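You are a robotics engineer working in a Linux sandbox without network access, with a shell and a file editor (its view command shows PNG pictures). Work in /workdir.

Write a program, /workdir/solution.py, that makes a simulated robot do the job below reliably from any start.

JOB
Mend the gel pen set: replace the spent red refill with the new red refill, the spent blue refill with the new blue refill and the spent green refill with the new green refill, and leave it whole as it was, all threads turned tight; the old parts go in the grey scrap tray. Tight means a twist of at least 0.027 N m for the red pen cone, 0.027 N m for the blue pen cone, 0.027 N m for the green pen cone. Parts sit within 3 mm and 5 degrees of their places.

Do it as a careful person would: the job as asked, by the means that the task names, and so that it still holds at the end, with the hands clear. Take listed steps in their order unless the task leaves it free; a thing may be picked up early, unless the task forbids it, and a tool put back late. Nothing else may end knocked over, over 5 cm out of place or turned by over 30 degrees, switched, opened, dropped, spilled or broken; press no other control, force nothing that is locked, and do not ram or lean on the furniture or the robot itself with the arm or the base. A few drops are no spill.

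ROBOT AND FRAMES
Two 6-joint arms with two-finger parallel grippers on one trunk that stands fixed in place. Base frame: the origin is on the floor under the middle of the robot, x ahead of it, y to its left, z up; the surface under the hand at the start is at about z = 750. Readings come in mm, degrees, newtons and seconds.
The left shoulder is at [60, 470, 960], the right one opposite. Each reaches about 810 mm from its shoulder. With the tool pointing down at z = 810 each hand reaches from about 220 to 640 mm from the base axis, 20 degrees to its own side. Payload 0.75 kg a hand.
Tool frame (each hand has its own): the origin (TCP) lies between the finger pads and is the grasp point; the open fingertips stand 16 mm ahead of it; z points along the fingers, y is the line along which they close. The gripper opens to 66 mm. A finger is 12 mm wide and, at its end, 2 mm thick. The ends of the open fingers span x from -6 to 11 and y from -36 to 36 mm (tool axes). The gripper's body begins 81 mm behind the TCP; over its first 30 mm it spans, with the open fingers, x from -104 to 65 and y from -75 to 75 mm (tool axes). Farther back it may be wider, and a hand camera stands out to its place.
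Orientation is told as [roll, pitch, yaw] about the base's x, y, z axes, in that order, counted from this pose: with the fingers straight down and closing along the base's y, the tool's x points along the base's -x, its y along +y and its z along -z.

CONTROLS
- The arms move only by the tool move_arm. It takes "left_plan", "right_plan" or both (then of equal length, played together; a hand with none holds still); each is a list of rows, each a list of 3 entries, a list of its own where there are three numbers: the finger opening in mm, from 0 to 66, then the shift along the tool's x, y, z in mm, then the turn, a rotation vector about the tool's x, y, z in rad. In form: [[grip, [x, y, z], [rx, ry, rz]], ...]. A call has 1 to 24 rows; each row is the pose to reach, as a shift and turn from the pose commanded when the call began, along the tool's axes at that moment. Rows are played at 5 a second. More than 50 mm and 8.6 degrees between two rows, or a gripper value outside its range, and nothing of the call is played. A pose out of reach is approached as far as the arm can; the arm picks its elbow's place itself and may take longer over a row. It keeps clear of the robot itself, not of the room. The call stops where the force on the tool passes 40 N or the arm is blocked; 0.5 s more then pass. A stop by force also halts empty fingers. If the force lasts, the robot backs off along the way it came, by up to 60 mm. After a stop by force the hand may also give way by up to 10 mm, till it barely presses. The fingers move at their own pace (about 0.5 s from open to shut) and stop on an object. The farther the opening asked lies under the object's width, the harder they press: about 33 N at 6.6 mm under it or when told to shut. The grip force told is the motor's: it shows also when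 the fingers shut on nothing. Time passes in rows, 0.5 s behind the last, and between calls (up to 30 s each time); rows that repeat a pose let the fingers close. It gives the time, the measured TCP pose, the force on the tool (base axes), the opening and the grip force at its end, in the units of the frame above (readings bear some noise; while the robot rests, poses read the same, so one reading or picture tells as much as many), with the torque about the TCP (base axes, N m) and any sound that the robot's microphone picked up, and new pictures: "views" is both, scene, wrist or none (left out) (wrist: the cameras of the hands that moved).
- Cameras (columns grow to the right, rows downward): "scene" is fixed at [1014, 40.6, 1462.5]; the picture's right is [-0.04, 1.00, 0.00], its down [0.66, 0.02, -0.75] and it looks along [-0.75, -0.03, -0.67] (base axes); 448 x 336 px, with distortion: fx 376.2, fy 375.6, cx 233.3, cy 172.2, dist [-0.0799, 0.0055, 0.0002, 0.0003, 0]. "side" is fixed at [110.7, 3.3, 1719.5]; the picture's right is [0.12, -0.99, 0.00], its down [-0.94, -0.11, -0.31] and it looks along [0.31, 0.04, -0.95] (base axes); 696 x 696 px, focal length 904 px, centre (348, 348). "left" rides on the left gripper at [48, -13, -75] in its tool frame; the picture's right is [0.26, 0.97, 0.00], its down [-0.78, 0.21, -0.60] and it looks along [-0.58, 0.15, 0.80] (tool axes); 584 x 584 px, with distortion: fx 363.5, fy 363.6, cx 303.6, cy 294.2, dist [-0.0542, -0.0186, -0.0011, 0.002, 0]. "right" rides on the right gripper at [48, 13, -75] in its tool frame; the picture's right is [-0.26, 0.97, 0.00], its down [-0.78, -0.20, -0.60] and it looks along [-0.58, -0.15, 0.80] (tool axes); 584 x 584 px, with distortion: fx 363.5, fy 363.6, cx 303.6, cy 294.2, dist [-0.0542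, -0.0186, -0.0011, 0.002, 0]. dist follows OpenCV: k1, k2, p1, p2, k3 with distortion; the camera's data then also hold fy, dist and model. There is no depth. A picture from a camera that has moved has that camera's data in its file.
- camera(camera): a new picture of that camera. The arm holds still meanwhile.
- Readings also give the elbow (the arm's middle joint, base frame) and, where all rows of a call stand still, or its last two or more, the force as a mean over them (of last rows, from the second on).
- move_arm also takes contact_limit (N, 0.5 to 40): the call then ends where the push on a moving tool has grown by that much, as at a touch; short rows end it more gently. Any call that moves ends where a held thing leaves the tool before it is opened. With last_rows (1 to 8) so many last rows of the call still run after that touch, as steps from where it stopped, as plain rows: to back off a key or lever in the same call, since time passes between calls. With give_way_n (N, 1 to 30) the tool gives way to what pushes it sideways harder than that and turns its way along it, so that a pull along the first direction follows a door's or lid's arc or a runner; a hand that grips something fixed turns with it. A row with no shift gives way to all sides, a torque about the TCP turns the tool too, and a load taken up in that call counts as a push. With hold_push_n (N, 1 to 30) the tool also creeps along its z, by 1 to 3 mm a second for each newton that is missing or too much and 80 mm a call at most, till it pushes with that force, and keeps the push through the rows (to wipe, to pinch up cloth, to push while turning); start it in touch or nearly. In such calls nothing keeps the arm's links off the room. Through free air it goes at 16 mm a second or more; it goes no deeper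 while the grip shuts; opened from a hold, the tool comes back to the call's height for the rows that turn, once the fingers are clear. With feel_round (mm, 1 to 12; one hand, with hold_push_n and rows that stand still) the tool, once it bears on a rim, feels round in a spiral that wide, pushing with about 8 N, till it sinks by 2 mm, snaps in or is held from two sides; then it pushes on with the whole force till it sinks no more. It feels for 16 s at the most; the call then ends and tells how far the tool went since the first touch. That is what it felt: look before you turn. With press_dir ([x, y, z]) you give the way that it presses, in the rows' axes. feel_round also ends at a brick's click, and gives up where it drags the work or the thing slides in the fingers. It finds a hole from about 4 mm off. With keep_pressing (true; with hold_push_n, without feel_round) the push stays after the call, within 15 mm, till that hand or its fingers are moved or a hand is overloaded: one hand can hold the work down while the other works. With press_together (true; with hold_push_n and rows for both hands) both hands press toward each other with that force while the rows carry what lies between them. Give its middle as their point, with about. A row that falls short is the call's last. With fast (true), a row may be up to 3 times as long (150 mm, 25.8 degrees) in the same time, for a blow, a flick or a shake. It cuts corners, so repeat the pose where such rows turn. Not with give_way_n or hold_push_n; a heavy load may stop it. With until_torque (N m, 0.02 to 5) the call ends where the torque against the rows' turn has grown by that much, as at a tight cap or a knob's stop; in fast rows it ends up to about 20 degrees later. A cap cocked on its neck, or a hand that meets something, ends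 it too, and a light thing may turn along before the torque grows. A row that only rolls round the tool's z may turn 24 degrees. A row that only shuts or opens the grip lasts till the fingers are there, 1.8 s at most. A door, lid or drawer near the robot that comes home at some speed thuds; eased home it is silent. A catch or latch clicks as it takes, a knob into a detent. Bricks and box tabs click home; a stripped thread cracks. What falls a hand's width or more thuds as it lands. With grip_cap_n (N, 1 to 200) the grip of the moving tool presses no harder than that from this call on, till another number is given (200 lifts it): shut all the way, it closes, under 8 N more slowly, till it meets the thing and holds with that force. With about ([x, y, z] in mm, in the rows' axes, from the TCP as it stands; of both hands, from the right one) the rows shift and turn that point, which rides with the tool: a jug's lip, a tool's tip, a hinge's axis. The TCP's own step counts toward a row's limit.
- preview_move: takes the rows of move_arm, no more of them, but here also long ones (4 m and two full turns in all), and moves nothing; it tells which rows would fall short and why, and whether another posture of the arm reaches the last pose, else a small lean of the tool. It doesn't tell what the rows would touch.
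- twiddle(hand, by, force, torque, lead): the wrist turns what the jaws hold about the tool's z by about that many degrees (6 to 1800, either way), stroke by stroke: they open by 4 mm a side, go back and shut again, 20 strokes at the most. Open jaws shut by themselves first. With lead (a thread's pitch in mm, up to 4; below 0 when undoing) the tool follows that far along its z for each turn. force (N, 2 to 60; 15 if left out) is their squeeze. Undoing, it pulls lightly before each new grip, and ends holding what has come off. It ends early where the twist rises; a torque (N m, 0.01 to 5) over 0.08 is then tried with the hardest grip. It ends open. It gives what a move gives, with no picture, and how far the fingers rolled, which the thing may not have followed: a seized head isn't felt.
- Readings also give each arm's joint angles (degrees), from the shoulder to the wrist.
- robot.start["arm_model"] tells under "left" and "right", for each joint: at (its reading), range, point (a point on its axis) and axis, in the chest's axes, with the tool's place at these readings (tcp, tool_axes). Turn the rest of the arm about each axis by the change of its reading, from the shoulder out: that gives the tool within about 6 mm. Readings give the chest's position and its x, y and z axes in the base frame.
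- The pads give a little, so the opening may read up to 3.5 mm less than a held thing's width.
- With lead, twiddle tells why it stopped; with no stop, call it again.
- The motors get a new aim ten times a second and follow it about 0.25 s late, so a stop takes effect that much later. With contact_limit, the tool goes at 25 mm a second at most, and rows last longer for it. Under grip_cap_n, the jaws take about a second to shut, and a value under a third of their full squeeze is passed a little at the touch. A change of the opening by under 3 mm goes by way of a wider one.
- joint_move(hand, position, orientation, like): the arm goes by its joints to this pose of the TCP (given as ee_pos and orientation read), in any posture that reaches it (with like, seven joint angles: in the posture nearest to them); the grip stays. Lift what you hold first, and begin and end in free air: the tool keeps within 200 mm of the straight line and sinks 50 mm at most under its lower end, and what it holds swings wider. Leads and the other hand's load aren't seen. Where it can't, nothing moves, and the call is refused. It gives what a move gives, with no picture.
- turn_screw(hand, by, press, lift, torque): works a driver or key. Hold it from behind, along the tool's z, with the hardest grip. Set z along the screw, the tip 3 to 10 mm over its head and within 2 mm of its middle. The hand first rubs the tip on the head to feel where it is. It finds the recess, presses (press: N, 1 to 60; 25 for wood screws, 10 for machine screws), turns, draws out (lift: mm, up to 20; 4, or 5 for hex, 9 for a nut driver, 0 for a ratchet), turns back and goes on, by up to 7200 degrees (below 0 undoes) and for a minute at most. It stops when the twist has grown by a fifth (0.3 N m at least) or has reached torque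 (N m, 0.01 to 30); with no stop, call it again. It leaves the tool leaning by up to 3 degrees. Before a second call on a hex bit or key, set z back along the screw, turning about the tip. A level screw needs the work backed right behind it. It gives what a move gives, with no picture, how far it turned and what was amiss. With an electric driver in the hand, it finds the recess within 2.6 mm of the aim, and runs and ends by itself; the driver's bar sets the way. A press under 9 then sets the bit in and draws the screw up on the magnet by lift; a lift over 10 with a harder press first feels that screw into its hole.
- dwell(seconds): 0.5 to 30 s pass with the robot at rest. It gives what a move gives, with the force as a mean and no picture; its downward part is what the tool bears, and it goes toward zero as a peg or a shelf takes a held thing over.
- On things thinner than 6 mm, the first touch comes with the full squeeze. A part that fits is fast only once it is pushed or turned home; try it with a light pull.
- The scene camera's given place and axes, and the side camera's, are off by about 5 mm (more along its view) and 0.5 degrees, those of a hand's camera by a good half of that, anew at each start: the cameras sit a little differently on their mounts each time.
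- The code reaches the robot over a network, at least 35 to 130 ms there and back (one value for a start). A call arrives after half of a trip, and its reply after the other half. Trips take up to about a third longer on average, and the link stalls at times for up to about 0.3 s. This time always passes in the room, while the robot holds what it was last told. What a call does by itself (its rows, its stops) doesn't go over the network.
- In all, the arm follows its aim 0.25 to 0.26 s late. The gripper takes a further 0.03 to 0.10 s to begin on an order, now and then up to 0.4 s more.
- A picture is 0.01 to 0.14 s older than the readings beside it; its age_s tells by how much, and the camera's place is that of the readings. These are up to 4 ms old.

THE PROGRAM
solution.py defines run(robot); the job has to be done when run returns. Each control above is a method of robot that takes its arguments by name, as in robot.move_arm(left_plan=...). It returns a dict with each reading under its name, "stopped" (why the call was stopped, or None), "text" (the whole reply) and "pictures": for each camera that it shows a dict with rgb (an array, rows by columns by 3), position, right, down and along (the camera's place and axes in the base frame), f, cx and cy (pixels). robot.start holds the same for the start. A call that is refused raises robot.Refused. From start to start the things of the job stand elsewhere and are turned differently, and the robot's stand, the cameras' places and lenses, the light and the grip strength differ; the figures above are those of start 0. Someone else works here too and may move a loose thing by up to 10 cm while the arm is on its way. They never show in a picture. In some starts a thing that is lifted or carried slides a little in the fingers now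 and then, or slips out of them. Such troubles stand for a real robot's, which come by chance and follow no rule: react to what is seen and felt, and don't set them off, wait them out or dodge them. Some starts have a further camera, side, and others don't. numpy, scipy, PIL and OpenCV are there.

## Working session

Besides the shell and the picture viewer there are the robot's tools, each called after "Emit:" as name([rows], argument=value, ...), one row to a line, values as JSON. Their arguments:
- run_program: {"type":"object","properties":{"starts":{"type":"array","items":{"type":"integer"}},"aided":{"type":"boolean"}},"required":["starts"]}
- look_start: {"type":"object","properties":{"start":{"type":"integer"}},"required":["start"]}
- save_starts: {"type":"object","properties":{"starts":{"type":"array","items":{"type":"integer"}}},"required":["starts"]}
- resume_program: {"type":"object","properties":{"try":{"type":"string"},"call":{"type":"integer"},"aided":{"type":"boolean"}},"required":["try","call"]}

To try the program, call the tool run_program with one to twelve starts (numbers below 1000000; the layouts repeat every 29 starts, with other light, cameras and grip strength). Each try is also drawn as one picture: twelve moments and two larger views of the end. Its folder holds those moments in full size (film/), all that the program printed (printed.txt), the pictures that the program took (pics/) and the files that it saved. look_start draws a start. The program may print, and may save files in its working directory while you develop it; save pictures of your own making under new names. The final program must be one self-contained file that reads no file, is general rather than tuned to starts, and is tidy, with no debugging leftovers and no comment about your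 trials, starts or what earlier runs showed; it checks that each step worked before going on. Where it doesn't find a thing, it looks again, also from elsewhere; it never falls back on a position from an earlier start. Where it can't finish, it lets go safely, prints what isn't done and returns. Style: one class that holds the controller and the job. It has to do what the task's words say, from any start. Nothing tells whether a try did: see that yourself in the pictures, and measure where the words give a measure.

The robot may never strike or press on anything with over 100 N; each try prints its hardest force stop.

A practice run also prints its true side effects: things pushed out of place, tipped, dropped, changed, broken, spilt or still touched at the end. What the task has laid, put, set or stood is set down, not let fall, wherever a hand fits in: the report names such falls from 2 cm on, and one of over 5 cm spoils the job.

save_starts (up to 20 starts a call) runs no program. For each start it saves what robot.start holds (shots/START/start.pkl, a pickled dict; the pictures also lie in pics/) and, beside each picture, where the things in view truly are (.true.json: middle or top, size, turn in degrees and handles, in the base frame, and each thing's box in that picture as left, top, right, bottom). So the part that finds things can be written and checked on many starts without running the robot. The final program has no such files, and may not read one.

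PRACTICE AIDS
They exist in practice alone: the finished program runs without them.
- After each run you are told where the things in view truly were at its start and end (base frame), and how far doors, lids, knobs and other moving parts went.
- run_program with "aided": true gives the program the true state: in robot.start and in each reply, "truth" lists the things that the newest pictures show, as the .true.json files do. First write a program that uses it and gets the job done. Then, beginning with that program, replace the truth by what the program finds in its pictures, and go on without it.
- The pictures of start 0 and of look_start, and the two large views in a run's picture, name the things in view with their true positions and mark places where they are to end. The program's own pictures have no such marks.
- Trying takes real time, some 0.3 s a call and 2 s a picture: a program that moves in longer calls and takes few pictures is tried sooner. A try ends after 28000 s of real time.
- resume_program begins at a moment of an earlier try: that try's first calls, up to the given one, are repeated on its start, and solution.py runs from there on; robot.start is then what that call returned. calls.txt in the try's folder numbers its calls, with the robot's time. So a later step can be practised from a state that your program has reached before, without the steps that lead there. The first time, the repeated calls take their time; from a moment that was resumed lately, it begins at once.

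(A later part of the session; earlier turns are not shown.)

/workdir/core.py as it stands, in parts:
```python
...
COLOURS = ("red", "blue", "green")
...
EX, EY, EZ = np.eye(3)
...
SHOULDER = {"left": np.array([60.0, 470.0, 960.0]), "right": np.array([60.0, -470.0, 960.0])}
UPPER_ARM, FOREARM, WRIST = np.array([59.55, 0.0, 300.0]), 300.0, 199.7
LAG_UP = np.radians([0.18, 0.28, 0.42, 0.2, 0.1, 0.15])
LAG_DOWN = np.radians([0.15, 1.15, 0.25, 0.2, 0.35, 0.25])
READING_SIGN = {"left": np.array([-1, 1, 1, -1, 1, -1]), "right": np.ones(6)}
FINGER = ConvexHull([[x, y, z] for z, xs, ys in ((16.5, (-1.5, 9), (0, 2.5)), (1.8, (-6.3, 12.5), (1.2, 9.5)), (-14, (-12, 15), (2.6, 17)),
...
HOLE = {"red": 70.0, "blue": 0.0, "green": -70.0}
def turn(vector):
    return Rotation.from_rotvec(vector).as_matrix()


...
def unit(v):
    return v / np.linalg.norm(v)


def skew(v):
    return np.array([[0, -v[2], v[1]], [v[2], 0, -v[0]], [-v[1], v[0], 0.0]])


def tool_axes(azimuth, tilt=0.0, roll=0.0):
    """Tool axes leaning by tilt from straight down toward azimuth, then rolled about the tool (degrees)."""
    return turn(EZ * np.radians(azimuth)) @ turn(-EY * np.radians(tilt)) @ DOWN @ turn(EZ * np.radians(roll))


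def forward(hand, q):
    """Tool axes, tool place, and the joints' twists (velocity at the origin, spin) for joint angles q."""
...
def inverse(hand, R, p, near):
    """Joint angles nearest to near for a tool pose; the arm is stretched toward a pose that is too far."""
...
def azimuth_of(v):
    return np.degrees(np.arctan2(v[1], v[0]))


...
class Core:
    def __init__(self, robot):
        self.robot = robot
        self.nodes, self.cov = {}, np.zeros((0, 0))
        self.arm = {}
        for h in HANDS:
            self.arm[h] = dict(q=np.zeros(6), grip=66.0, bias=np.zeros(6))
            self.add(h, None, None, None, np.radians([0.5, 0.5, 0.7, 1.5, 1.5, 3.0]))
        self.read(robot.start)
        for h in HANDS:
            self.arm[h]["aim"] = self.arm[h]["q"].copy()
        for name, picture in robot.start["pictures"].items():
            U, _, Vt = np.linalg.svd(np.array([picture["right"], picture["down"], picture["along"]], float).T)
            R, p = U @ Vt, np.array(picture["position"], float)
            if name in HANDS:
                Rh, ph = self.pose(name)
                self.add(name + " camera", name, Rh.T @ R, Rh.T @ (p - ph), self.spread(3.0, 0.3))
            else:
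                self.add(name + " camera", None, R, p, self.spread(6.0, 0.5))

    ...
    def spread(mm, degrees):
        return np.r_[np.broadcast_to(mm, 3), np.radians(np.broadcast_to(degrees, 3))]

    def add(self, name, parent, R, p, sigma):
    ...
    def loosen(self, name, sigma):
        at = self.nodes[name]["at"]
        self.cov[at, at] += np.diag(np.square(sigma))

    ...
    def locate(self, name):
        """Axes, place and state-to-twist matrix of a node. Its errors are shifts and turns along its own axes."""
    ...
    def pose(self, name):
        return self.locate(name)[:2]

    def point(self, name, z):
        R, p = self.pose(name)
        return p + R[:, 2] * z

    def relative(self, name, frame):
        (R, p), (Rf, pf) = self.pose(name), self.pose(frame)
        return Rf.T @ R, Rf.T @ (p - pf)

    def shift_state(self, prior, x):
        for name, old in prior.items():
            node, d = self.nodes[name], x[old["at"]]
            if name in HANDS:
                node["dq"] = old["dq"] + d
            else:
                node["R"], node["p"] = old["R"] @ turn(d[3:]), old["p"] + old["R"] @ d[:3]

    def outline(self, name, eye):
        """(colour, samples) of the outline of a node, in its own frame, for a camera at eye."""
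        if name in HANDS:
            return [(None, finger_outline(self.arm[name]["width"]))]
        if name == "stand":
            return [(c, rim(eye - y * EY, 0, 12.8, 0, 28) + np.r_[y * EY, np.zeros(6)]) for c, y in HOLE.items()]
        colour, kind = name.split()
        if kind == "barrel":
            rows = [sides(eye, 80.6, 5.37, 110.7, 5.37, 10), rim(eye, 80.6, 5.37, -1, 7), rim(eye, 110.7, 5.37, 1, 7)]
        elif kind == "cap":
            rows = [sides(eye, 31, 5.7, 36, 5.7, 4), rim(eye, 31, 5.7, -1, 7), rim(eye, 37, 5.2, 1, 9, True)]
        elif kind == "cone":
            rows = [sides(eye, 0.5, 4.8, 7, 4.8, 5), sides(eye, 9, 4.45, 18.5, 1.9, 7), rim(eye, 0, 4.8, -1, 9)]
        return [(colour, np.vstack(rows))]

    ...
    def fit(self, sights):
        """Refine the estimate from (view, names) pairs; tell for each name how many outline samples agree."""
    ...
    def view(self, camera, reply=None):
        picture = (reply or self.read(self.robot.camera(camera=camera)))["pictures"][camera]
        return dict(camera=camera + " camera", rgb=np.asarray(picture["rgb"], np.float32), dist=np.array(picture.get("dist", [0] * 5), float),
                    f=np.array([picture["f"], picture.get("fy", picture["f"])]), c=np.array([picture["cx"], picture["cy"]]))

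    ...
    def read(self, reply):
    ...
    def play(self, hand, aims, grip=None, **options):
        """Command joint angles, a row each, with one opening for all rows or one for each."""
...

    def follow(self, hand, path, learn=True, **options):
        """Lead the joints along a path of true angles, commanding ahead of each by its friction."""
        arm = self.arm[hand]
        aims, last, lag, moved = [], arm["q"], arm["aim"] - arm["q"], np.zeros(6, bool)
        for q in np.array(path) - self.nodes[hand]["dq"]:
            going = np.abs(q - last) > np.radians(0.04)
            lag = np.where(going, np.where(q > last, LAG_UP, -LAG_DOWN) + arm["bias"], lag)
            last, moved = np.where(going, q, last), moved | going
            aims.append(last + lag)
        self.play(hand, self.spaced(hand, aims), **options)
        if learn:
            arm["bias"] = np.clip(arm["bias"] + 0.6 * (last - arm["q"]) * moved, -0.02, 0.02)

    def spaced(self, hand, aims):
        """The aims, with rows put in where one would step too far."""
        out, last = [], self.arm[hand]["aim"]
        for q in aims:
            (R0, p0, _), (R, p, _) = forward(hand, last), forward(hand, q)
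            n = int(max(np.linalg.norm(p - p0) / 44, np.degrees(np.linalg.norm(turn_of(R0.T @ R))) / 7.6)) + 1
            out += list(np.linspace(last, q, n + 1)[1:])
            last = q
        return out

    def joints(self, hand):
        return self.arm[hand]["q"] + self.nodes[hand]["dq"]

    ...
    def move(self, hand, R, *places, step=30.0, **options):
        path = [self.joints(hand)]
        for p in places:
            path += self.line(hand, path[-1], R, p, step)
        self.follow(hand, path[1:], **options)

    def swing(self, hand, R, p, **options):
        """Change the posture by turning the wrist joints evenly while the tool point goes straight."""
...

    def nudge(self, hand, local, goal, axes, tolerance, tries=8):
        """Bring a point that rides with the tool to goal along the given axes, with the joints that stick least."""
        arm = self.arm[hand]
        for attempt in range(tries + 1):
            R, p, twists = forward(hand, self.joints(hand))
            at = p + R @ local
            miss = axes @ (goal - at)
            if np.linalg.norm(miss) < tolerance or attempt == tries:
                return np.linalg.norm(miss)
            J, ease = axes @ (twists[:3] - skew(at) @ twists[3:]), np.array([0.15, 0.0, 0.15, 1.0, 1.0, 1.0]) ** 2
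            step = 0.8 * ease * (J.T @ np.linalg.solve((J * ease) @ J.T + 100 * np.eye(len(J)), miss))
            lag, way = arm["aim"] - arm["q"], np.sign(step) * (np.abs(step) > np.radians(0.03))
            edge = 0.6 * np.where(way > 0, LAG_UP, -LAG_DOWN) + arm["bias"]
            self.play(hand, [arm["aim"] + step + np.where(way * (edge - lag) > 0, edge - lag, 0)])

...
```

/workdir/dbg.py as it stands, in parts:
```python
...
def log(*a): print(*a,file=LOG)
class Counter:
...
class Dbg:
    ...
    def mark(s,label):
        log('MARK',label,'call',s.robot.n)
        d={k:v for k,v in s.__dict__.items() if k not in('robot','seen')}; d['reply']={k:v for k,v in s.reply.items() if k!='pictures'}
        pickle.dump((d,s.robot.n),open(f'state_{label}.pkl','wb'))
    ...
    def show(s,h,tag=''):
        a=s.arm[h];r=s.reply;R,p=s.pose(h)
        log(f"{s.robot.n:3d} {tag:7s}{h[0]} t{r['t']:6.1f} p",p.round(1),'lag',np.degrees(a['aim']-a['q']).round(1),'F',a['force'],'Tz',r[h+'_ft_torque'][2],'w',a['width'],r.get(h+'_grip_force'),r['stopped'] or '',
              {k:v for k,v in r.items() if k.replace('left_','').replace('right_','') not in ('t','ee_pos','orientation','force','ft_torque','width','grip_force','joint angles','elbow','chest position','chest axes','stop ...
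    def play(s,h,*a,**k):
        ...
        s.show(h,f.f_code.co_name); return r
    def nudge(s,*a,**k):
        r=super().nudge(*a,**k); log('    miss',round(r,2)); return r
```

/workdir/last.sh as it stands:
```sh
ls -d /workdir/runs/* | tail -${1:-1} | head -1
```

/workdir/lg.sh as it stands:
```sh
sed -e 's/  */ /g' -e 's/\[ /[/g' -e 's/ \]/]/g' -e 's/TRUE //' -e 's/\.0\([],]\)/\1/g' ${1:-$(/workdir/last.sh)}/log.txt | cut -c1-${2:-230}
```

View /workdir/m.png

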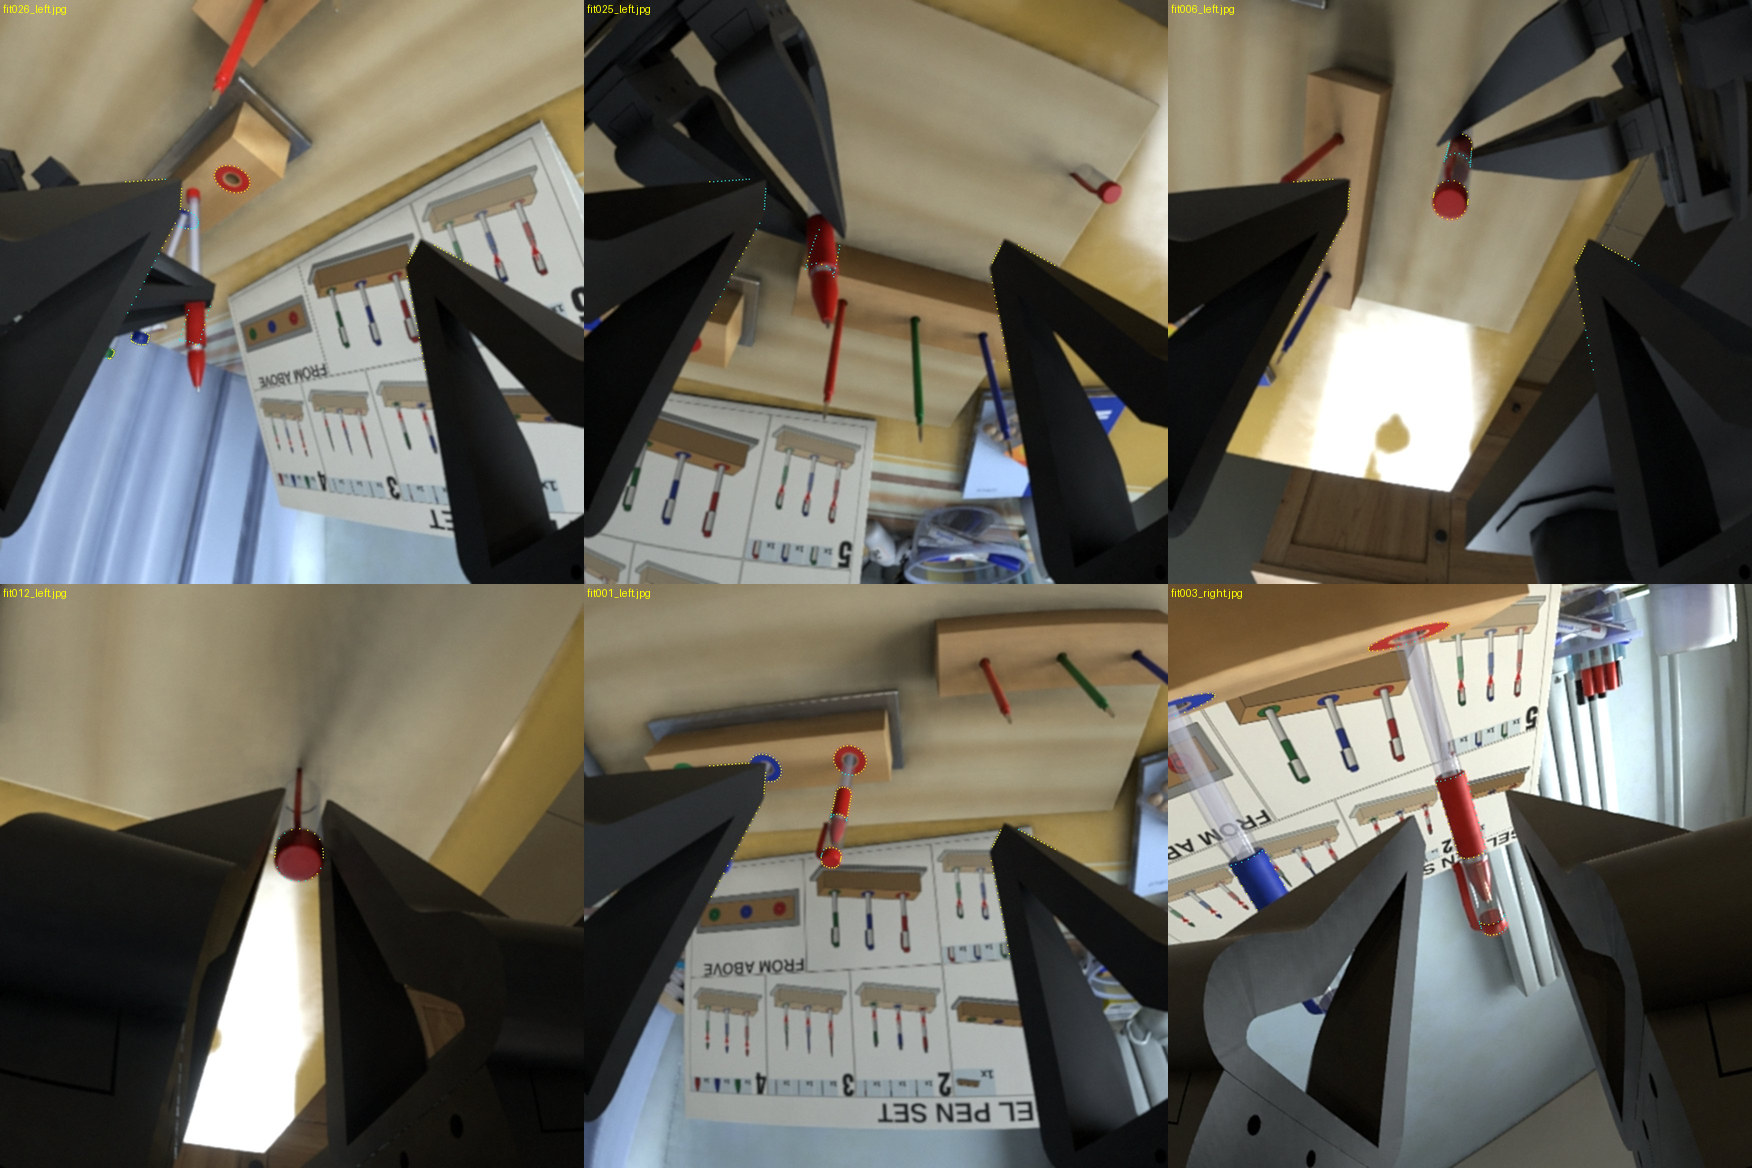

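```bash
cd /workdir; python3 - <<'EOF'
s=open('core.py').read()
s=s.replace('''LAG_UP = np.radians([0.18, 0.28, 0.42, 0.2, 0.1, 0.15])
LAG_DOWN = np.radians([0.15, 1.15, 0.25, 0.2, 0.35, 0.25])
''','''LAG_UP = np.radians([0.18, 0.55, 0.42, 0.12, 0.2, 0.25])
LAG_DOWN = np.radians([-0.12, -1.0, -0.3, -0.15, -0.2, -0.15])
''')
s=s.replace('''grip=66.0, bias=np.zeros(6))''','''grip=66.0, up=LAG_UP.copy(), down=LAG_DOWN.copy())''')
a=s.index('    def follow('); b=s.index('    def spaced(')
s=s[:a]+'''    def slack(self, hand):
        """The lead of the command at which the joints neither rise nor creep down."""
        return 0.57 * self.arm[hand]["up"] + 0.43 * self.arm[hand]["down"]

    def learn(self, hand, error, way):
        """Correct the leads by how far each joint that went up (+1) or down (-1) has stayed off its goal."""
        arm = self.arm[hand]
        for side, sign, usual in (("up", 1, LAG_UP), ("down", -1, LAG_DOWN)):
            arm[side] = np.clip(arm[side] + error * np.abs(way) * np.where(way == sign, 0.6, 0.3), usual - 0.015, usual + 0.015)

    def follow(self, hand, path, learn=True, **options):
        """Lead the joints along a path of true angles, commanding ahead of each by its friction."""
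        arm = self.arm[hand]
        aims, last, way = [], arm["q"], np.zeros(6)
        for q in np.array(path) - self.nodes[hand]["dq"]:
            going = np.abs(q - last) > np.radians(0.05)
            way, last = np.where(going, np.sign(q - last), way), np.where(going, q, last)
            aims.append(last + np.select([way > 0, way < 0], [arm["up"], arm["down"]], self.slack(hand)))
        self.play(hand, self.spaced(hand, aims), **options)
        if learn and not self.reply["stopped"]:
            self.learn(hand, last - arm["q"], way)

'''+s[b:]
a=s.index('    def nudge(')
s=s[:a]+'''    def steer(self, hand, local, goal, across=0.6, height=1.2, tries=8):
        """Bring a point that rides with the tool to goal in small steps, with the joints that stick least."""
        arm, weight = self.arm[hand], np.array([1, 1, across / height])
        for attempt in range(tries + 1):
            R, p, twists = forward(hand, self.joints(hand))
            at = p + R @ local
            miss = goal - at
            if (np.hypot(*miss[:2]) < across and abs(miss[2]) < height) or attempt == tries:
                return np.linalg.norm(miss * weight) < 2 * across
            if np.hypot(*miss[:2]) > 4 or abs(miss[2]) > height + 1.2:
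                self.move(hand, R, p + miss)
                continue
            J, ease = weight[:, None] * (twists[:3] - skew(at) @ twists[3:]), np.array([0.15, 0.0, 0.4, 1.0, 1.0, 1.0]) ** 2
            step = 0.85 * ease * (J.T @ np.linalg.solve((J * ease) @ J.T + 300 * np.eye(3), weight * miss))
            way = np.sign(step) * (np.abs(step) > np.radians(0.04))
            goal_q = arm["q"] + step
            self.play(hand, [goal_q + np.select([way > 0, way < 0], [arm["up"], arm["down"]], self.slack(hand))])
            self.learn(hand, 0.7 * (goal_q - arm["q"]), way)

    def relax(self, hand):
        """The command that keeps a free arm where it is."""
        return self.arm[hand]["q"] + self.slack(hand)

    def set_down(self, hand, R, p, most=14.0):
        """Lower the tool to p and on in small steps until something bears it."""
        for depth in np.arange(3.0, most, 2.5):
            self.move(hand, R, *([p + 4 * EZ] if depth == 3 else []), p - depth * EZ, step=6, learn=False)
            if self.pose(hand)[1][2] - p[2] + depth > 2.0:
                return True
        return False
'''
s=s.replace('''    def outline(self, name, eye):''','''    def assume(self, name, z, direction, value, sigma):
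        """Take in that the point at z along a node lies at value along a direction."""
        R, p, J = self.locate(name)
        at = p + R[:, 2] * z
        row = np.r_[direction, np.cross(at, direction)] @ J
        gain = self.cov @ row / (row @ self.cov @ row + sigma ** 2)
        self.shift_state({key: dict(node) for key, node in self.nodes.items()}, gain * (value - direction @ at))
        self.cov = self.cov - np.outer(gain, row @ self.cov)

    def outline(self, name, eye):''')
open('core.py','w').write(s)
d=open('dbg.py').read()
d=d.replace('''    def nudge(s,*a,**k):
        r=super().nudge(*a,**k); log('    miss',round(r,2)); return r''','''    def steer(s,h,local,goal,*a,**k):
        r=super().steer(h,local,goal,*a,**k); R,p=s.pose(h); log('    miss',(goal-p-R@local).round(1),'tilt',np.degrees(R[:2,2]).round(1)); return r''')
d=d.replace("r['stopped'] or '',","(r['stopped'] or '')[:70],").replace("and 'stopped' not in k}","and 'stop' not in k}")
open('dbg.py','w').write(d)
EOF
cat > job.py <<'EOF'
from core import *

SIDE = {"left": 1, "right": -1}
BOARD = 759.0
PADS = np.array([3.0, 0, 7.0])
TIPS = np.array([2.0, 0, 14.0])
UPRIGHT = tool_axes(92)
WOUND = tool_axes(92, 0, 300)
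HOLDING = tool_axes(45, 82)


class Job(Core):
    def look(self, hands, names):
        if self.standing:
            self.assume(self.standing, 0, EZ, BOARD, 0.3)
        return self.fit([(self.view(h), list(names) + ([h] if self.arm[h]["width"] > 60 else [])) for h in hands])

    def landmarks(self):
        return ["stand"] + [c + k for c in COLOURS for k in (" barrel", " cap")]

    def rest(self, hand, grip=None):
        self.swing(hand, tool_axes(-SIDE[hand] * 60), np.array([300.0, SIDE[hand] * 300.0, 1030.0]), grip=grip)

    def take(self, hand, name, height, force):
        """Shut the fingers on a part at a height along it; from now on it rides with the hand."""
        self.play(hand, [self.relax(hand)], 0, grip_cap_n=force)
        R, p = self.relative(name, hand)
        at = (p + R[:, 2] * height) * [1, 0, 1]
        R = turn(np.cross(R[:, 2], unit(R[:, 2] * [1, 0, 1]))) @ R
        self.add(name, hand, R, at - R[:, 2] * height, self.spread(1.0, [1.0, 1.0, 0]))
        return self.arm[hand]["width"]

    def carrying(self, hand, name, R, foot, axis=EZ):
        """The tool pose near the axes R that puts a held part's foot at a place and its axis along a direction."""
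        Rp, pp = self.relative(name, hand)
        R = turn(np.cross((R @ Rp)[:, 2], axis)) @ R
        return R, foot - R @ pp

    def level(self, p):
        """Axes of the right tool for gripping an upright thing at p from the side."""
        return tool_axes(azimuth_of(p - SHOULDER["right"]) - 23, 82)

    def grip_barrel(self, colour):
        barrel = colour + " barrel"
        R = self.level(self.point(barrel, 82))
        back = unit(R[:, 2] * [-1, -1, 0])
        self.swing("right", R, self.point(barrel, 82) + back * 70 + 110 * EZ, grip=26)
        self.move("right", R, self.point(barrel, 92) + back * 70, self.point(barrel, 92) + back * 45)
        self.look(["right"], self.landmarks())
        self.move("right", R, self.point(barrel, 82) - R @ PADS, step=15)
        self.look(["right"], self.landmarks())
        self.steer("right", PADS, self.point(barrel, 82), 0.9, 1.5)
        self.take("right", barrel, 82, 200)

    def to_work(self, colour):
        barrel = colour + " barrel"
        R, p = self.pose("right")
        self.move("right", R, p + 50 * EZ, step=12)
        self.move("right", R, p + 50 * EZ - 75 * EX)
        R, p = self.carrying("right", barrel, HOLDING, self.work)
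        self.move("right", R, p + 55 * EZ, p + 12 * EZ)
        self.look(["right"], [barrel])
        self.stand_firm(colour)

    def stand_firm(self, colour):
        barrel = colour + " barrel"
        self.set_down("right", *self.carrying("right", barrel, HOLDING, self.work))
        self.loosen(barrel, self.spread(0.3, [0.3, 0.3, 0]))
        self.standing = barrel

    def come_over(self, R, name, height, names):
        """Bring the open left fingertips from above round an upright part, to a height along it."""
        self.look(["left"], names)
        self.move("left", R, self.point(name, height + 14) - R @ TIPS, self.point(name, height + 1) - R @ TIPS, step=12)
        self.look(["left", "right"], names)
        self.steer("left", TIPS, self.point(name, height))

    def park(self, name, spot):
        p = self.pose("left")[1]
        R, at = self.carrying("left", name, UPRIGHT, spot)
        self.move("left", R, np.r_[at[:2], p[2]], at + 18 * EZ)
        self.look(["left"], [name])
        R, at = self.carrying("left", name, UPRIGHT, spot)
        self.set_down("left", R, at)
        self.add(name, None, np.eye(3), self.pose(name)[1], self.spread([1.0, 1.0, 0.5], 0))
        self.play("left", [self.relax("left")], 22)
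        self.move("left", R, at + 40 * EZ)
        self.look(["left"], [name])
        self.move("left", R, np.r_[at[:2], 935])

    def roll(self, degrees, grip, rise=0.0, **options):
        """Roll the left wrist about the line through the fingertips' grip point; the fingers move first."""
        path = [self.relax("left")]
        R0, p0, _ = forward("left", path[0])
        n = int(np.ceil(abs(degrees) / 23))
        for k in np.arange(1, n + 1) / n:
            R = R0 @ turn(np.radians(degrees) * k * EZ)
            path.append(inverse("left", R, p0 + (R0 - R) @ TIPS + rise * k * EZ, path[-1]))
        self.play("left", path, grip, **options)
EOF
cat > solution.py <<'EOF'
import sys; sys.path.insert(0,'/workdir')
from dbg import *
from job import *
class X(Dbg,Job): pass
def run(robot):
    s=X(Counter(robot)); sp=s.spread; s.standing=None
    yc=[t['centre'][1] for t in robot.start['truth'] if t['name']=='blue pen barrel'][0]
    s.add('stand',None,np.eye(3),np.array([460.,yc,804]),sp(0,0))
    for c,y in HOLE.items():
        s.add(c+' barrel','stand',np.eye(3),np.array([0,y,-37.]),sp([.1,.1,.1],[.3,.3,0]))
        s.add(c+' cap',c+' barrel',np.eye(3),111*EZ,sp(0,0)); s.add(c+' cone',c+' barrel',np.eye(3),113*EZ,sp(0,0))
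    s.work=np.array([330.,70,759]); s.yc=yc
    s.move('left',tool_axes(-20,10),np.array([380.,yc+120,1000])); s.look(['left'],s.landmarks())
    s.swing('left',UPRIGHT,np.array([300.,230,1000]))
    s.move('right',tool_axes(30,20),np.array([380.,yc-80,980])); s.look(['right'],s.landmarks())
    s.focus=['red pen barrel','red pen cap','red pen cone']
    s.grip_barrel('red'); s.to_work('red'); s.mark('work')
    pen=['red barrel','red cap']
    s.move('left',UPRIGHT,s.point('red cap',75)); s.look(['left','right'],pen)
    s.move('left',UPRIGHT,s.point('red cap',60),grip=22)
    s.come_over(UPRIGHT,'red cap',22,pen)
    s.take('left','red cap',22,200)
    R0,p=s.pose('left'); s.move('left',R0,p+42*EZ,step=6,learn=False); s.look(['left','right'],pen+['red cone'])
    s.park('red cap',np.array([285.,225,759])); s.stand_firm('red'); s.mark('uncapped')
    pen=['red barrel','red cone']
    s.move('left',UPRIGHT,s.point('red cone',50),grip=18); s.look(['left'],pen)
    s.roll(300,18)
    s.come_over(WOUND,'red cone',6.0,pen); s.mark('atcone')
    for k in range(3):
        s.roll(-300,0,1.2,grip_cap_n=15); s.loosen('red cone',sp([.2,.2,1.5],[1,1,0])); s.look(['left','right'],pen)
        if k<2:
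            s.roll(300,17); s.look(['left'],pen); s.steer('left',TIPS,s.point('red cone',6),0.9,1.5)
    s.take('left','red cone',6,15); s.mark('stroked')
    R0,p=s.pose('left'); s.move('left',R0,p+28*EZ,step=6,learn=False); s.look(['left','right'],pen)
    assert 8<s.arm['left']['width']<10.1
    s.park('red cone',np.array([285.,175,759])); s.mark('unconed')
    s.move('left',UPRIGHT,s.point('red barrel',160),grip=66); s.look(['left','right'],['red barrel'])
    s.swing('left',tool_axes(-50,30),s.point('red barrel',150)+[-10,15,0],grip=66); s.look(['left'],['red barrel']); s.mark('seen')
    s.move('left',tool_axes(-50,30),s.point('red barrel',110)+[-40,50,0],grip=66); s.look(['left'],['red barrel']); s.mark('seen2')
EOF
```

```text
(no output)
```

Emit:
run_program(starts=[1,2], aided=true)

```text
start 1: the program ran to its end; ended at 96 s after 91 calls; force stops 0; side effects: gel red is still touched; picture: runs/019_start1/film.png
truly, at the start (base frame, mm): red pen barrel middle [460.0, 0.0, 827.0], turned -90.0 degrees; new red refill middle [400.0, 100.0, 823.0], turned -90.0 degrees; blue pen barrel middle [460.0, -70.0, 827.0], turned -90.0 degrees; new blue refill middle [400.0, 200.0, 823.0], turned -90.0 degrees; green pen barrel middle [460.0, -140.0, 827.0], turned -90.0 degrees; new green refill middle [400.0, 150.0, 823.0], turned -90.0 degrees; red pen cone middle [460.0, 0.0, 890.0], turned -90.0 degrees; red pen cap middle [460.0, -1.0, 897.0], turned -90.0 degrees; blue pen cone middle [460.0, -70.0, 890.0], turned -90.0 degrees; blue pen cap middle [460.0, -72.0, 897.0], turned -90.0 degrees; green pen cone middle [460.0, -140.0, 890.0], turned -90.0 degrees; green pen cap middle [460.0, -141.0, 897.0], turned -90.0 degrees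; spent red refill middle [460.0, 0.0, 839.0], turned -90.0 degrees; spent green refill middle [460.0, -140.0, 839.0], turned -90.0 degrees; grey scrap tray top [390.0, -305.0, 763.0], turned -90.0 degrees; gel pen work board middle [400.0, -70.0, 774.0], turned -90.0 degrees
truly, at the end (base frame, mm): red pen barrel middle [331.0, 75.0, 819.0], turned -67.0 degrees; new red refill middle [400.0, 100.0, 823.0], turned -90.0 degrees; blue pen barrel middle [460.0, -70.0, 827.0], turned -90.0 degrees; new blue refill middle [400.0, 200.0, 823.0], turned -90.0 degrees; green pen barrel middle [460.0, -140.0, 827.0], turned -90.0 degrees; new green refill middle [400.0, 150.0, 823.0], turned -90.0 degrees; red pen cone middle [288.0, 174.0, 768.0], turned 104.0 degrees; red pen cap middle [284.0, 223.0, 777.0], turned -70.0 degrees; blue pen cone middle [460.0, -70.0, 890.0], turned -90.0 degrees; blue pen cap middle [460.0, -72.0, 897.0], turned -90.0 degrees; green pen cone middle [460.0, -140.0, 890.0], turned -90.0 degrees; green pen cap middle [460.0, -142.0, 897.0], turned -90.0 degrees; spent red refill middle [331.0, 75.0, 831.0], turned -67.0 degrees; spent blue refill middle [460.0, -70.0, 839.0], turned -90.0 degrees; spent green refill middle [460.0, -140.0, 839.0], turned -90.0 degrees; grey scrap tray top [390.0, -305.0, 763.0], turned -90.0 degrees
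truly, parts that move: pen drawer slides from 0 (shut) to 300 (open) mm: 0 at the start, 0 to 0 on the way, 0 at the end

start 2: the program ran to its end; ended at 93 s after 84 calls; force stops 0; side effects: gel red is still touched; picture: runs/019_start2/film.png
truly, at the start (base frame, mm): red pen barrel middle [460.0, 150.0, 827.0], turned -90.0 degrees; new red refill middle [400.0, 250.0, 823.0], turned -90.0 degrees; blue pen barrel middle [460.0, 80.0, 827.0], turned -90.0 degrees; new blue refill middle [400.0, 350.0, 823.0], turned -90.0 degrees; green pen barrel middle [460.0, 10.0, 827.0], turned -90.0 degrees; new green refill middle [400.0, 300.0, 823.0], turned -90.0 degrees; red pen cone middle [460.0, 150.0, 890.0], turned -90.0 degrees; red pen cap middle [460.0, 149.0, 897.0], turned -90.0 degrees; blue pen cone middle [460.0, 80.0, 890.0], turned -90.0 degrees; blue pen cap middle [460.0, 79.0, 897.0], turned -90.0 degrees; green pen cone middle [460.0, 10.0, 890.0], turned -90.0 degrees; green pen cap middle [460.0, 9.0, 897.0], turned -90.0 degrees; spent red refill middle [460.0, 150.0, 839.0], turned -90.0 degrees; spent blue refill middle [460.0, 80.0, 839.0], turned -90.0 degrees; spent green refill middle [460.0, 10.0, 839.0], turned -90.0 degrees; grey scrap tray top [390.0, -155.0, 763.0], turned -90.0 degrees
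truly, at the end (base frame, mm): red pen barrel middle [334.0, 74.0, 820.0], turned -73.0 degrees; new red refill middle [400.0, 250.0, 823.0], turned -90.0 degrees; blue pen barrel middle [460.0, 80.0, 827.0], turned -90.0 degrees; new blue refill middle [400.0, 350.0, 823.0], turned -90.0 degrees; green pen barrel middle [460.0, 10.0, 827.0], turned -90.0 degrees; new green refill middle [400.0, 300.0, 823.0], turned -90.0 degrees; red pen cone middle [290.0, 174.0, 768.0], turned 102.0 degrees; red pen cap middle [289.0, 225.0, 777.0], turned -76.0 degrees; blue pen cone middle [460.0, 80.0, 890.0], turned -90.0 degrees; blue pen cap middle [460.0, 79.0, 897.0], turned -90.0 degrees; green pen cone middle [460.0, 10.0, 890.0], turned -90.0 degrees; green pen cap middle [460.0, 9.0, 897.0], turned -90.0 degrees; spent red refill middle [333.0, 73.0, 831.0], turned -73.0 degrees; spent blue refill middle [460.0, 80.0, 839.0], turned -90.0 degrees; spent green refill middle [460.0, 10.0, 839.0], turned -90.0 degrees; grey scrap tray top [390.0, -155.0, 763.0], turned -90.0 degrees
```

```bash
cd /workdir; ./lg.sh runs/019_start1 170 | sed -n '/MARK work/,$p' | grep -v "pen barrel"
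```

```text
MARK work call 19
 20 move l t 26.8 p [328.1 76.1 944.7] lag [-0.3 1.3 -1.6 -0. 0.5 -0.2] F [-5.7 7.2 -1.4] Tz -0.02 w 66.1 0.0 
 fit006 ['left', 'right'] red barrel 20/51, red cap 24/37, left 59/68
 red pen cap [331, 72, 889] yaw -71.0 tilt 1 [870, 908] est foot [329.65 72.69 869.99] tilt [0.03 -0.11]
 23 move l t 28.2 p [330.2 74.1 927.3] lag [-0.1 0.8 0. -0.1 -0.2 -0.1] F [0. -1.2 2.7] Tz -0.02 w 21.4 0.0 
 fit007 ['left'] red barrel 7/29, red cap 21/24
 red pen cap [331, 72, 889] yaw -71.0 tilt 1 [870, 908] est foot [330.87 72.04 869.99] tilt [0.55 -0.45]
 25 move l t 29.4 p [331.2 72.7 905.7] lag [0.1 0.5 0.4 -0.2 -0.3 0.] F [0.9 -2.4 3.4] Tz -0.04 w 21.4 0.1 
 fit008 ['left', 'right'] red barrel 23/49, red cap 16/32
 red pen cap [331, 72, 889] yaw -71.0 tilt 1 [870, 908] est foot [330.88 72.1 869.98] tilt [0.58 -0.49]
 28 steer l t 30.3 p [330.6 74.8 905.9] lag [-0. 0.1 -0.4 -0.1 0.1 -0.] F [-4.8 6.5 -1.6] Tz 0.02 w 21.4 0.0 
 29 steer l t 31.2 p [331.4 73.8 906.9] lag [-0.1 0. -0. -0.2 -0.5 -0.2] F [-3.8 5.2 -0.6] Tz -0.06 w 21.4 0.2 
 miss [-0.3 -0. -0.9] tilt [0. 0.6]
 30 take l t 31.9 p [331.5 73.6 907.] lag [-0.1 0. -0.2 -0.1 -0.1 -0.1] F [-2. 3. 0.3] Tz 0.0 w 11.2 27.8 
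 31 move l t 34.1 p [333.3 72.4 948.7] lag [-0.2 -1.1 -0.5 -0.1 0.1 0.] F [0.8 -1.1 -4.8] Tz -0.01 w 11.2 28.1 {'heard': 'pop'}
 fit009 ['left', 'right'] red barrel 27/50, red cap 12/29, red cone 29/54
 red pen cone [332, 73, 883] yaw -70.0 tilt 1 [873, 893] est foot [332.23 71.67 872.02] tilt [0.74 -1.17]
 red pen cap [333, 71, 931] yaw -70.0 tilt 0 [912, 950] est foot [332.96 71.05 912.06] tilt [-0. -0.65]
 34 move l t 37.0 p [286.5 223.2 814.3] lag [0.2 0.3 1. 0.1 -0.6 0.1] F [1.1 -0.7 3.1] Tz 0.01 w 11.2 28.4 
 fit010 ['left'] red cap 12/24
 red pen cap [287, 221, 796] yaw -70.0 tilt 1 [778, 815] est foot [286.54 221.25 777.63] tilt [0.06 0.21]
 36 move l t 38.6 p [284.1 224.9 795.4] lag [0.3 0.9 0.7 0.4 -0.6 -0.4] F [-0.9 0.9 13.1] Tz -0.02 w 11.2 28.1 
 37 park l t 39.9 p [284. 225.4 794.] lag [-0. -0.4 0.1 -0. -0.2 0.1] F [-1.2 0.6 -2.6] Tz -0.03 w 22.4 0.1 
 38 move l t 40.8 p [288.6 221.7 840.1] lag [0.2 -0.6 -0. 0.1 0.2 -0.1] F [0.1 0. -5.8] Tz 0.04 w 22.4 0.1 
 fit011 ['left'] red cap 23/24
 red pen cap [284, 223, 777] yaw -70.0 tilt 0 [759, 796] est foot [284.25 222.87 758.69] tilt [0. 0.]
 40 move l t 42.2 p [284.8 228. 934.] lag [0.1 -0.5 -0.8 0.1 0.6 -0.1] F [0. -0.2 -4.4] Tz 0.0 w 22.4 0.2 
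 41 move r t 43.4 p [327.1 68.2 846.2] lag [0.2 0.5 -0.3 0.6 0.1 0.2] F [-2.7 -6.9 7.8] Tz 0.01 w 9.8 28.0 
MARK uncapped call 41
 42 move l t 45.2 p [327.2 71.9 921.] lag [-0.1 0.9 -1.3 0. 0.7 0.1] F [-5.8 8.7 -0.9] Tz 0.0 w 18.6 0.1 
 fit012 ['left'] red barrel 13/29, red cone 23/33
 red pen cone [330, 74, 882] yaw -69.0 tilt 1 [872, 892] est foot [329.94 72.08 871.97] tilt [-0.5 -0.59]
 44 roll l t 48.9 p [326.9 70.6 919.6] lag [0. -0.2 0.1 -0.3 0.2 0.6] F [2.7 -3.6 -0.1] Tz 0.01 w 18.6 0.1 
 fit013 ['left'] red barrel 16/29, red cone 16/33
 red pen cone [330, 74, 882] yaw -69.0 tilt 1 [872, 892] est foot [329.62 73.38 871.97] tilt [-0.73 -0.3]
 46 move l t 50.3 p [326.9 76.1 890.3] lag [0.2 0.6 0.3 -0.4 -0.4 0.1] F [0.2 -1.5 3.2] Tz 0.0 w 18.6 0.1 
 fit014 ['left', 'right'] red barrel 33/49, red cone 13/44
 red pen cone [330, 75, 882] yaw -69.0 tilt 1 [872, 892] est foot [329.51 73.6 871.98] tilt [-0.61 -0.27]
 49 steer l t 51.4 p [330.5 70.7 895.2] lag [-0. 0.1 -0.2 -0.1 -0.2 -0.1] F [-3.2 4.7 -0.7] Tz 0.0 w 18.6 0.1 
 50 move l t 52.2 p [327.1 76.3 885.4] lag [0.1 -1.1 0.2 -0.2 0.1 0.] F [6.9 -10.1 -1.9] Tz -0.02 w 18.6 0.2 
 51 move l t 52.9 p [328.4 74.5 893.8] lag [-0.2 -1. -0.2 -0. -0.1 -0.] F [0.8 -0.9 -4.6] Tz -0.03 w 18.6 0.2 
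 52 steer l t 53.7 p [327.4 73.9 893.] lag [0.1 -0.1 0.6 -0. -0.3 -0.] F [-0.8 0.4 0.2] Tz -0.01 w 18.6 0.2 
 53 steer l t 54.4 p [327. 74.3 891.5] lag [0. -0.2 0.5 0.2 -0.3 -0.1] F [2.8 -4.5 2.1] Tz 0.0 w 18.6 0.0 
 54 steer l t 55.1 p [327.5 75.4 891.6] lag [0.1 -0.1 -0.7 -0. 0.2 0.1] F [-1.8 1.5 -3.8] Tz -0.02 w 18.6 0.0 
 55 steer l t 55.9 p [329.1 73.7 893.8] lag [0. -0.2 -0.2 -0.2 -0.4 0.] F [-3. 4.3 -1.5] Tz 0.0 w 18.6 0.0 
 56 steer l t 56.6 p [327. 74.5 891.6] lag [0.1 -0.1 0.3 -0. -0.2 -0.1] F [3. -5.6 1.8] Tz -0.02 w 18.6 0.0 
 miss [0.8 -0. 0.4] tilt [-0.3 0.1]
MARK atcone call 56
 57 roll l t 60.2 p [331.3 76.2 892.2] lag [-0.2 -0.5 0.6 -0.1 -0.3 -0.6] F [5.9 -6.6 3.1] Tz -0.04 w 8.9 14.6 
 fit015 ['left', 'right'] red barrel 26/41, red cone 16/35
 red pen cone [332, 74, 883] yaw -131.0 tilt 1 [874, 893] est foot [330.88 73.23 872.77] tilt [0.34 -0.63]
 60 roll l t 63.9 p [330.4 73.9 891.5] lag [0. -0.6 0.6 0. -0.2 0.1] F [4.4 -6. 1.1] Tz 0.01 w 16.7 0.1 
 fit016 ['left'] red barrel 13/28, red cone 14/33
 red pen cone [331, 75, 883] yaw -131.0 tilt 0 [874, 893] est foot [330.35 74.03 872.81] tilt [0.04 -0.67]
 62 steer l t 64.9 p [329. 74.8 892.5] lag [0.1 -0.1 -0.5 -0.1 0.2 0.] F [-3.3 4.6 -2.3] Tz -0.01 w 16.7 0.1 
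 miss [-0.2 -0. 0.3] tilt [-0.8 0.6]
 63 roll l t 68.5 p [331.9 75.1 893.7] lag [-0. -0.5 0.6 0. -0.3 -0.3] F [3.9 -4.5 4.3] Tz -0.02 w 8.8 17.6 
 fit017 ['left', 'right'] red barrel 29/42, red cone 19/33
 red pen cone [332, 74, 884] yaw 165.0 tilt 2 [875, 894] est foot [331.21 73.51 874.3] tilt [0.79 -0.71]
 66 roll l t 72.2 p [332.1 73.9 894.] lag [-0.2 -0.5 0.4 0. -0.2 0.3] F [5.1 -5.9 0.7] Tz -0.02 w 16.6 0.0 
 fit018 ['left'] red barrel 15/27, red cone 10/33
 red pen cone [332, 75, 884] yaw 165.0 tilt 1 [875, 894] est foot [330.86 73.88 874.39] tilt [0.55 -0.73]
 68 steer l t 73.0 p [330.5 74.4 895.3] lag [0. -0.2 -0.2 -0.2 -0.1 -0.2] F [-3.3 4.9 -2.1] Tz -0.01 w 16.6 0.0 
 69 steer l t 73.8 p [329.9 74. 894.2] lag [0. -0.2 0.5 -0.1 -0.1 -0.1] F [1.2 0.3 0.] Tz 0.04 w 16.6 0.1 
 miss [-0.4 0.4 0.2] tilt [-1.6 1.2]
 70 roll l t 77.3 p [332.4 73.9 894.8] lag [0.1 -0.6 0.7 -0.1 -0.3 -0.3] F [2.1 -2.7 1.5] Tz -0.01 w 8.7 16.8 
 fit019 ['left', 'right'] red barrel 28/42, red cone 17/33
 red pen cone [333, 74, 885] yaw 102.0 tilt 3 [875, 895] est foot [331.63 73.32 874.95] tilt [1.41 -1.1]
 73 take l t 78.2 p [332.2 74. 897.3] lag [0. -0.2 0.2 0. -0.4 0.1] F [-3.7 4.2 0.5] Tz 0.04 w 8.7 16.9 
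MARK stroked call 73
 74 move l t 79.8 p [331.7 74. 923.8] lag [0.1 -1.1 -0.4 -0.1 0.1 0.2] F [2.1 -2. -4.7] Tz 0.04 w 8.7 16.2 
 fit020 ['left', 'right'] red barrel 28/50, red cone 13/33
 red pen cone [332, 74, 912] yaw 102.0 tilt 3 [902, 921] est foot [330.13 73.45 901.48] tilt [1.81 -0.95]
 77 move l t 82.3 p [286.4 175.8 802.4] lag [0. 0.9 0.6 0.1 -0.6 -0.4] F [0.5 -1.5 4.2] Tz 0.07 w 8.7 16.9 
 fit021 ['left'] red cone 9/20
 red pen cone [287, 177, 790] yaw 104.0 tilt 1 [781, 800] est foot [286.14 175.15 780.2] tilt [-0.09 0.22]
 79 move l t 83.9 p [284.5 176.6 780.] lag [-0.1 1.2 0.1 -0.2 -0.4 0.1] F [-3.1 3. 11.9] Tz 0.06 w 8.7 16.6 
 80 move l t 84.8 p [286.3 173. 778.1] lag [0.1 0.9 -0. 0.1 -0.5 -0.2] F [-3.6 5.1 10.] Tz -0.01 w 8.8 17.1 
 81 park l t 86.0 p [287.2 172.2 778.1] lag [-0.1 0.1 0.2 0. 0.2 -0.] F [0.6 -0.8 0.4] Tz -0.06 w 21.9 0.1 
 82 move l t 87.0 p [286.2 174.7 821.2] lag [-0.1 -0.8 -0.4 -0. 0.4 -0.1] F [-0.1 -0.7 -5.2] Tz -0.03 w 21.9 0.1 
 fit022 ['left'] red cone 13/33
 red pen cone [288, 174, 768] yaw 104.0 tilt 0 [759, 778] est foot [286.19 172.47 755.88] tilt [0. 0.]
 84 move l t 88.4 p [286.3 178.1 935.4] lag [-0.3 -0.4 -0.9 0. 0.6 -0.2] F [0.1 -0.1 -4.8] Tz -0.03 w 21.9 0.2 
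MARK unconed call 84
 85 move l t 89.8 p [332.3 73.1 915.8] lag [-0.4 0.2 -0.1 -0.3 0.2 -0.3] F [-5.5 8.2 -0.2] Tz 0.01 w 65.6 0.0 
 fit023 ['left', 'right'] red barrel 28/49, left 66/68
 88 swing l t 95.1 p [317.8 87.8 906.8] lag [-0. -0.9 0.3 -0.3 -0.2 0.6] F [5.7 -7.3 -2.8] Tz 0.02 w 65.6 0.0 
 fit024 ['left'] red barrel 12/22, left 45/68
MARK seen call 89
 90 move l t 96.1 p [291.4 123.5 868.9] lag [-0.3 -1. 0.6 0.1 -0.2 -0.1] F [4.2 -6.4 -3.] Tz 0.05 w 65.6 0.0 
 fit025 ['left'] red barrel 18/21, left 43/68
MARK seen2 call 91
```

```bash
cd /workdir; cat > solution.py <<'EOF'
import sys; sys.path.insert(0,'/workdir')
from dbg import *
from job import *
class X(Dbg,Job):
    def learn(s,*a): pass
def run(robot):
    s=X(Counter(robot)); s.standing=None
    s.move('right',tool_axes(30,0),np.array([330.,-250,1000]))
    s.swing('left',UPRIGHT,np.array([290.,220,935]))
    A=np.array([290.,220,935]); B=np.array([330.,70,930]); C=np.array([330.,70,890]); D=np.array([290.,220,800])
    for p,step in ((B,30),(C,12),(B,12),(A,30),(D,30),(A,30),(B,12),(A,12),(B,30),(C,30)):
        s.move('left',UPRIGHT,p,step=step)
        s.read(robot.dwell(seconds=0.5)); s.show('left','dwell')
        s.play('left',[s.arm['left']['aim']])
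        s.play('left',[s.arm['left']['aim']]*4)
        log('')
EOF
```

```text
(no output)
```

Emit:
run_program(starts=[2])

```text
start 2: the program ran to its end; ended at 57 s after 42 calls; force stops 0; side effects: none; picture: runs/020_start2/film.png
truly, at the start (base frame, mm): red pen barrel middle [460.0, 150.0, 827.0], turned -90.0 degrees; new red refill middle [400.0, 250.0, 823.0], turned -90.0 degrees; blue pen barrel middle [460.0, 80.0, 827.0], turned -90.0 degrees; new blue refill middle [400.0, 350.0, 823.0], turned -90.0 degrees; green pen barrel middle [460.0, 10.0, 827.0], turned -90.0 degrees; new green refill middle [400.0, 300.0, 823.0], turned -90.0 degrees; red pen cone middle [460.0, 150.0, 890.0], turned -90.0 degrees; red pen cap middle [460.0, 149.0, 897.0], turned -90.0 degrees; blue pen cone middle [460.0, 80.0, 890.0], turned -90.0 degrees; blue pen cap middle [460.0, 79.0, 897.0], turned -90.0 degrees; green pen cone middle [460.0, 10.0, 890.0], turned -90.0 degrees; green pen cap middle [460.0, 9.0, 897.0], turned -90.0 degrees; spent red refill middle [460.0, 150.0, 839.0], turned -90.0 degrees; spent blue refill middle [460.0, 80.0, 839.0], turned -90.0 degrees; spent green refill middle [460.0, 10.0, 839.0], turned -90.0 degrees; grey scrap tray top [390.0, -155.0, 763.0], turned -90.0 degrees
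truly, at the end (base frame, mm): red pen barrel middle [460.0, 150.0, 827.0], turned -90.0 degrees; new red refill middle [400.0, 250.0, 823.0], turned -90.0 degrees; blue pen barrel middle [460.0, 80.0, 827.0], turned -90.0 degrees; new blue refill middle [400.0, 350.0, 823.0], turned -90.0 degrees; green pen barrel middle [460.0, 10.0, 827.0], turned -90.0 degrees; new green refill middle [400.0, 300.0, 823.0], turned -90.0 degrees; red pen cone middle [460.0, 150.0, 890.0], turned -90.0 degrees; red pen cap middle [460.0, 149.0, 897.0], turned -90.0 degrees; blue pen cone middle [460.0, 80.0, 890.0], turned -90.0 degrees; blue pen cap middle [460.0, 79.0, 897.0], turned -90.0 degrees; green pen cap middle [460.0, 9.0, 897.0], turned -90.0 degrees; spent red refill middle [460.0, 150.0, 839.0], turned -90.0 degrees; spent blue refill middle [460.0, 80.0, 839.0], turned -90.0 degrees; grey scrap tray top [390.0, -155.0, 763.0], turned -90.0 degrees; gel pen work board middle [400.0, 80.0, 774.0], turned -90.0 degrees; pen stand middle [460.0, 80.0, 781.0], turned -90.0 degrees
```

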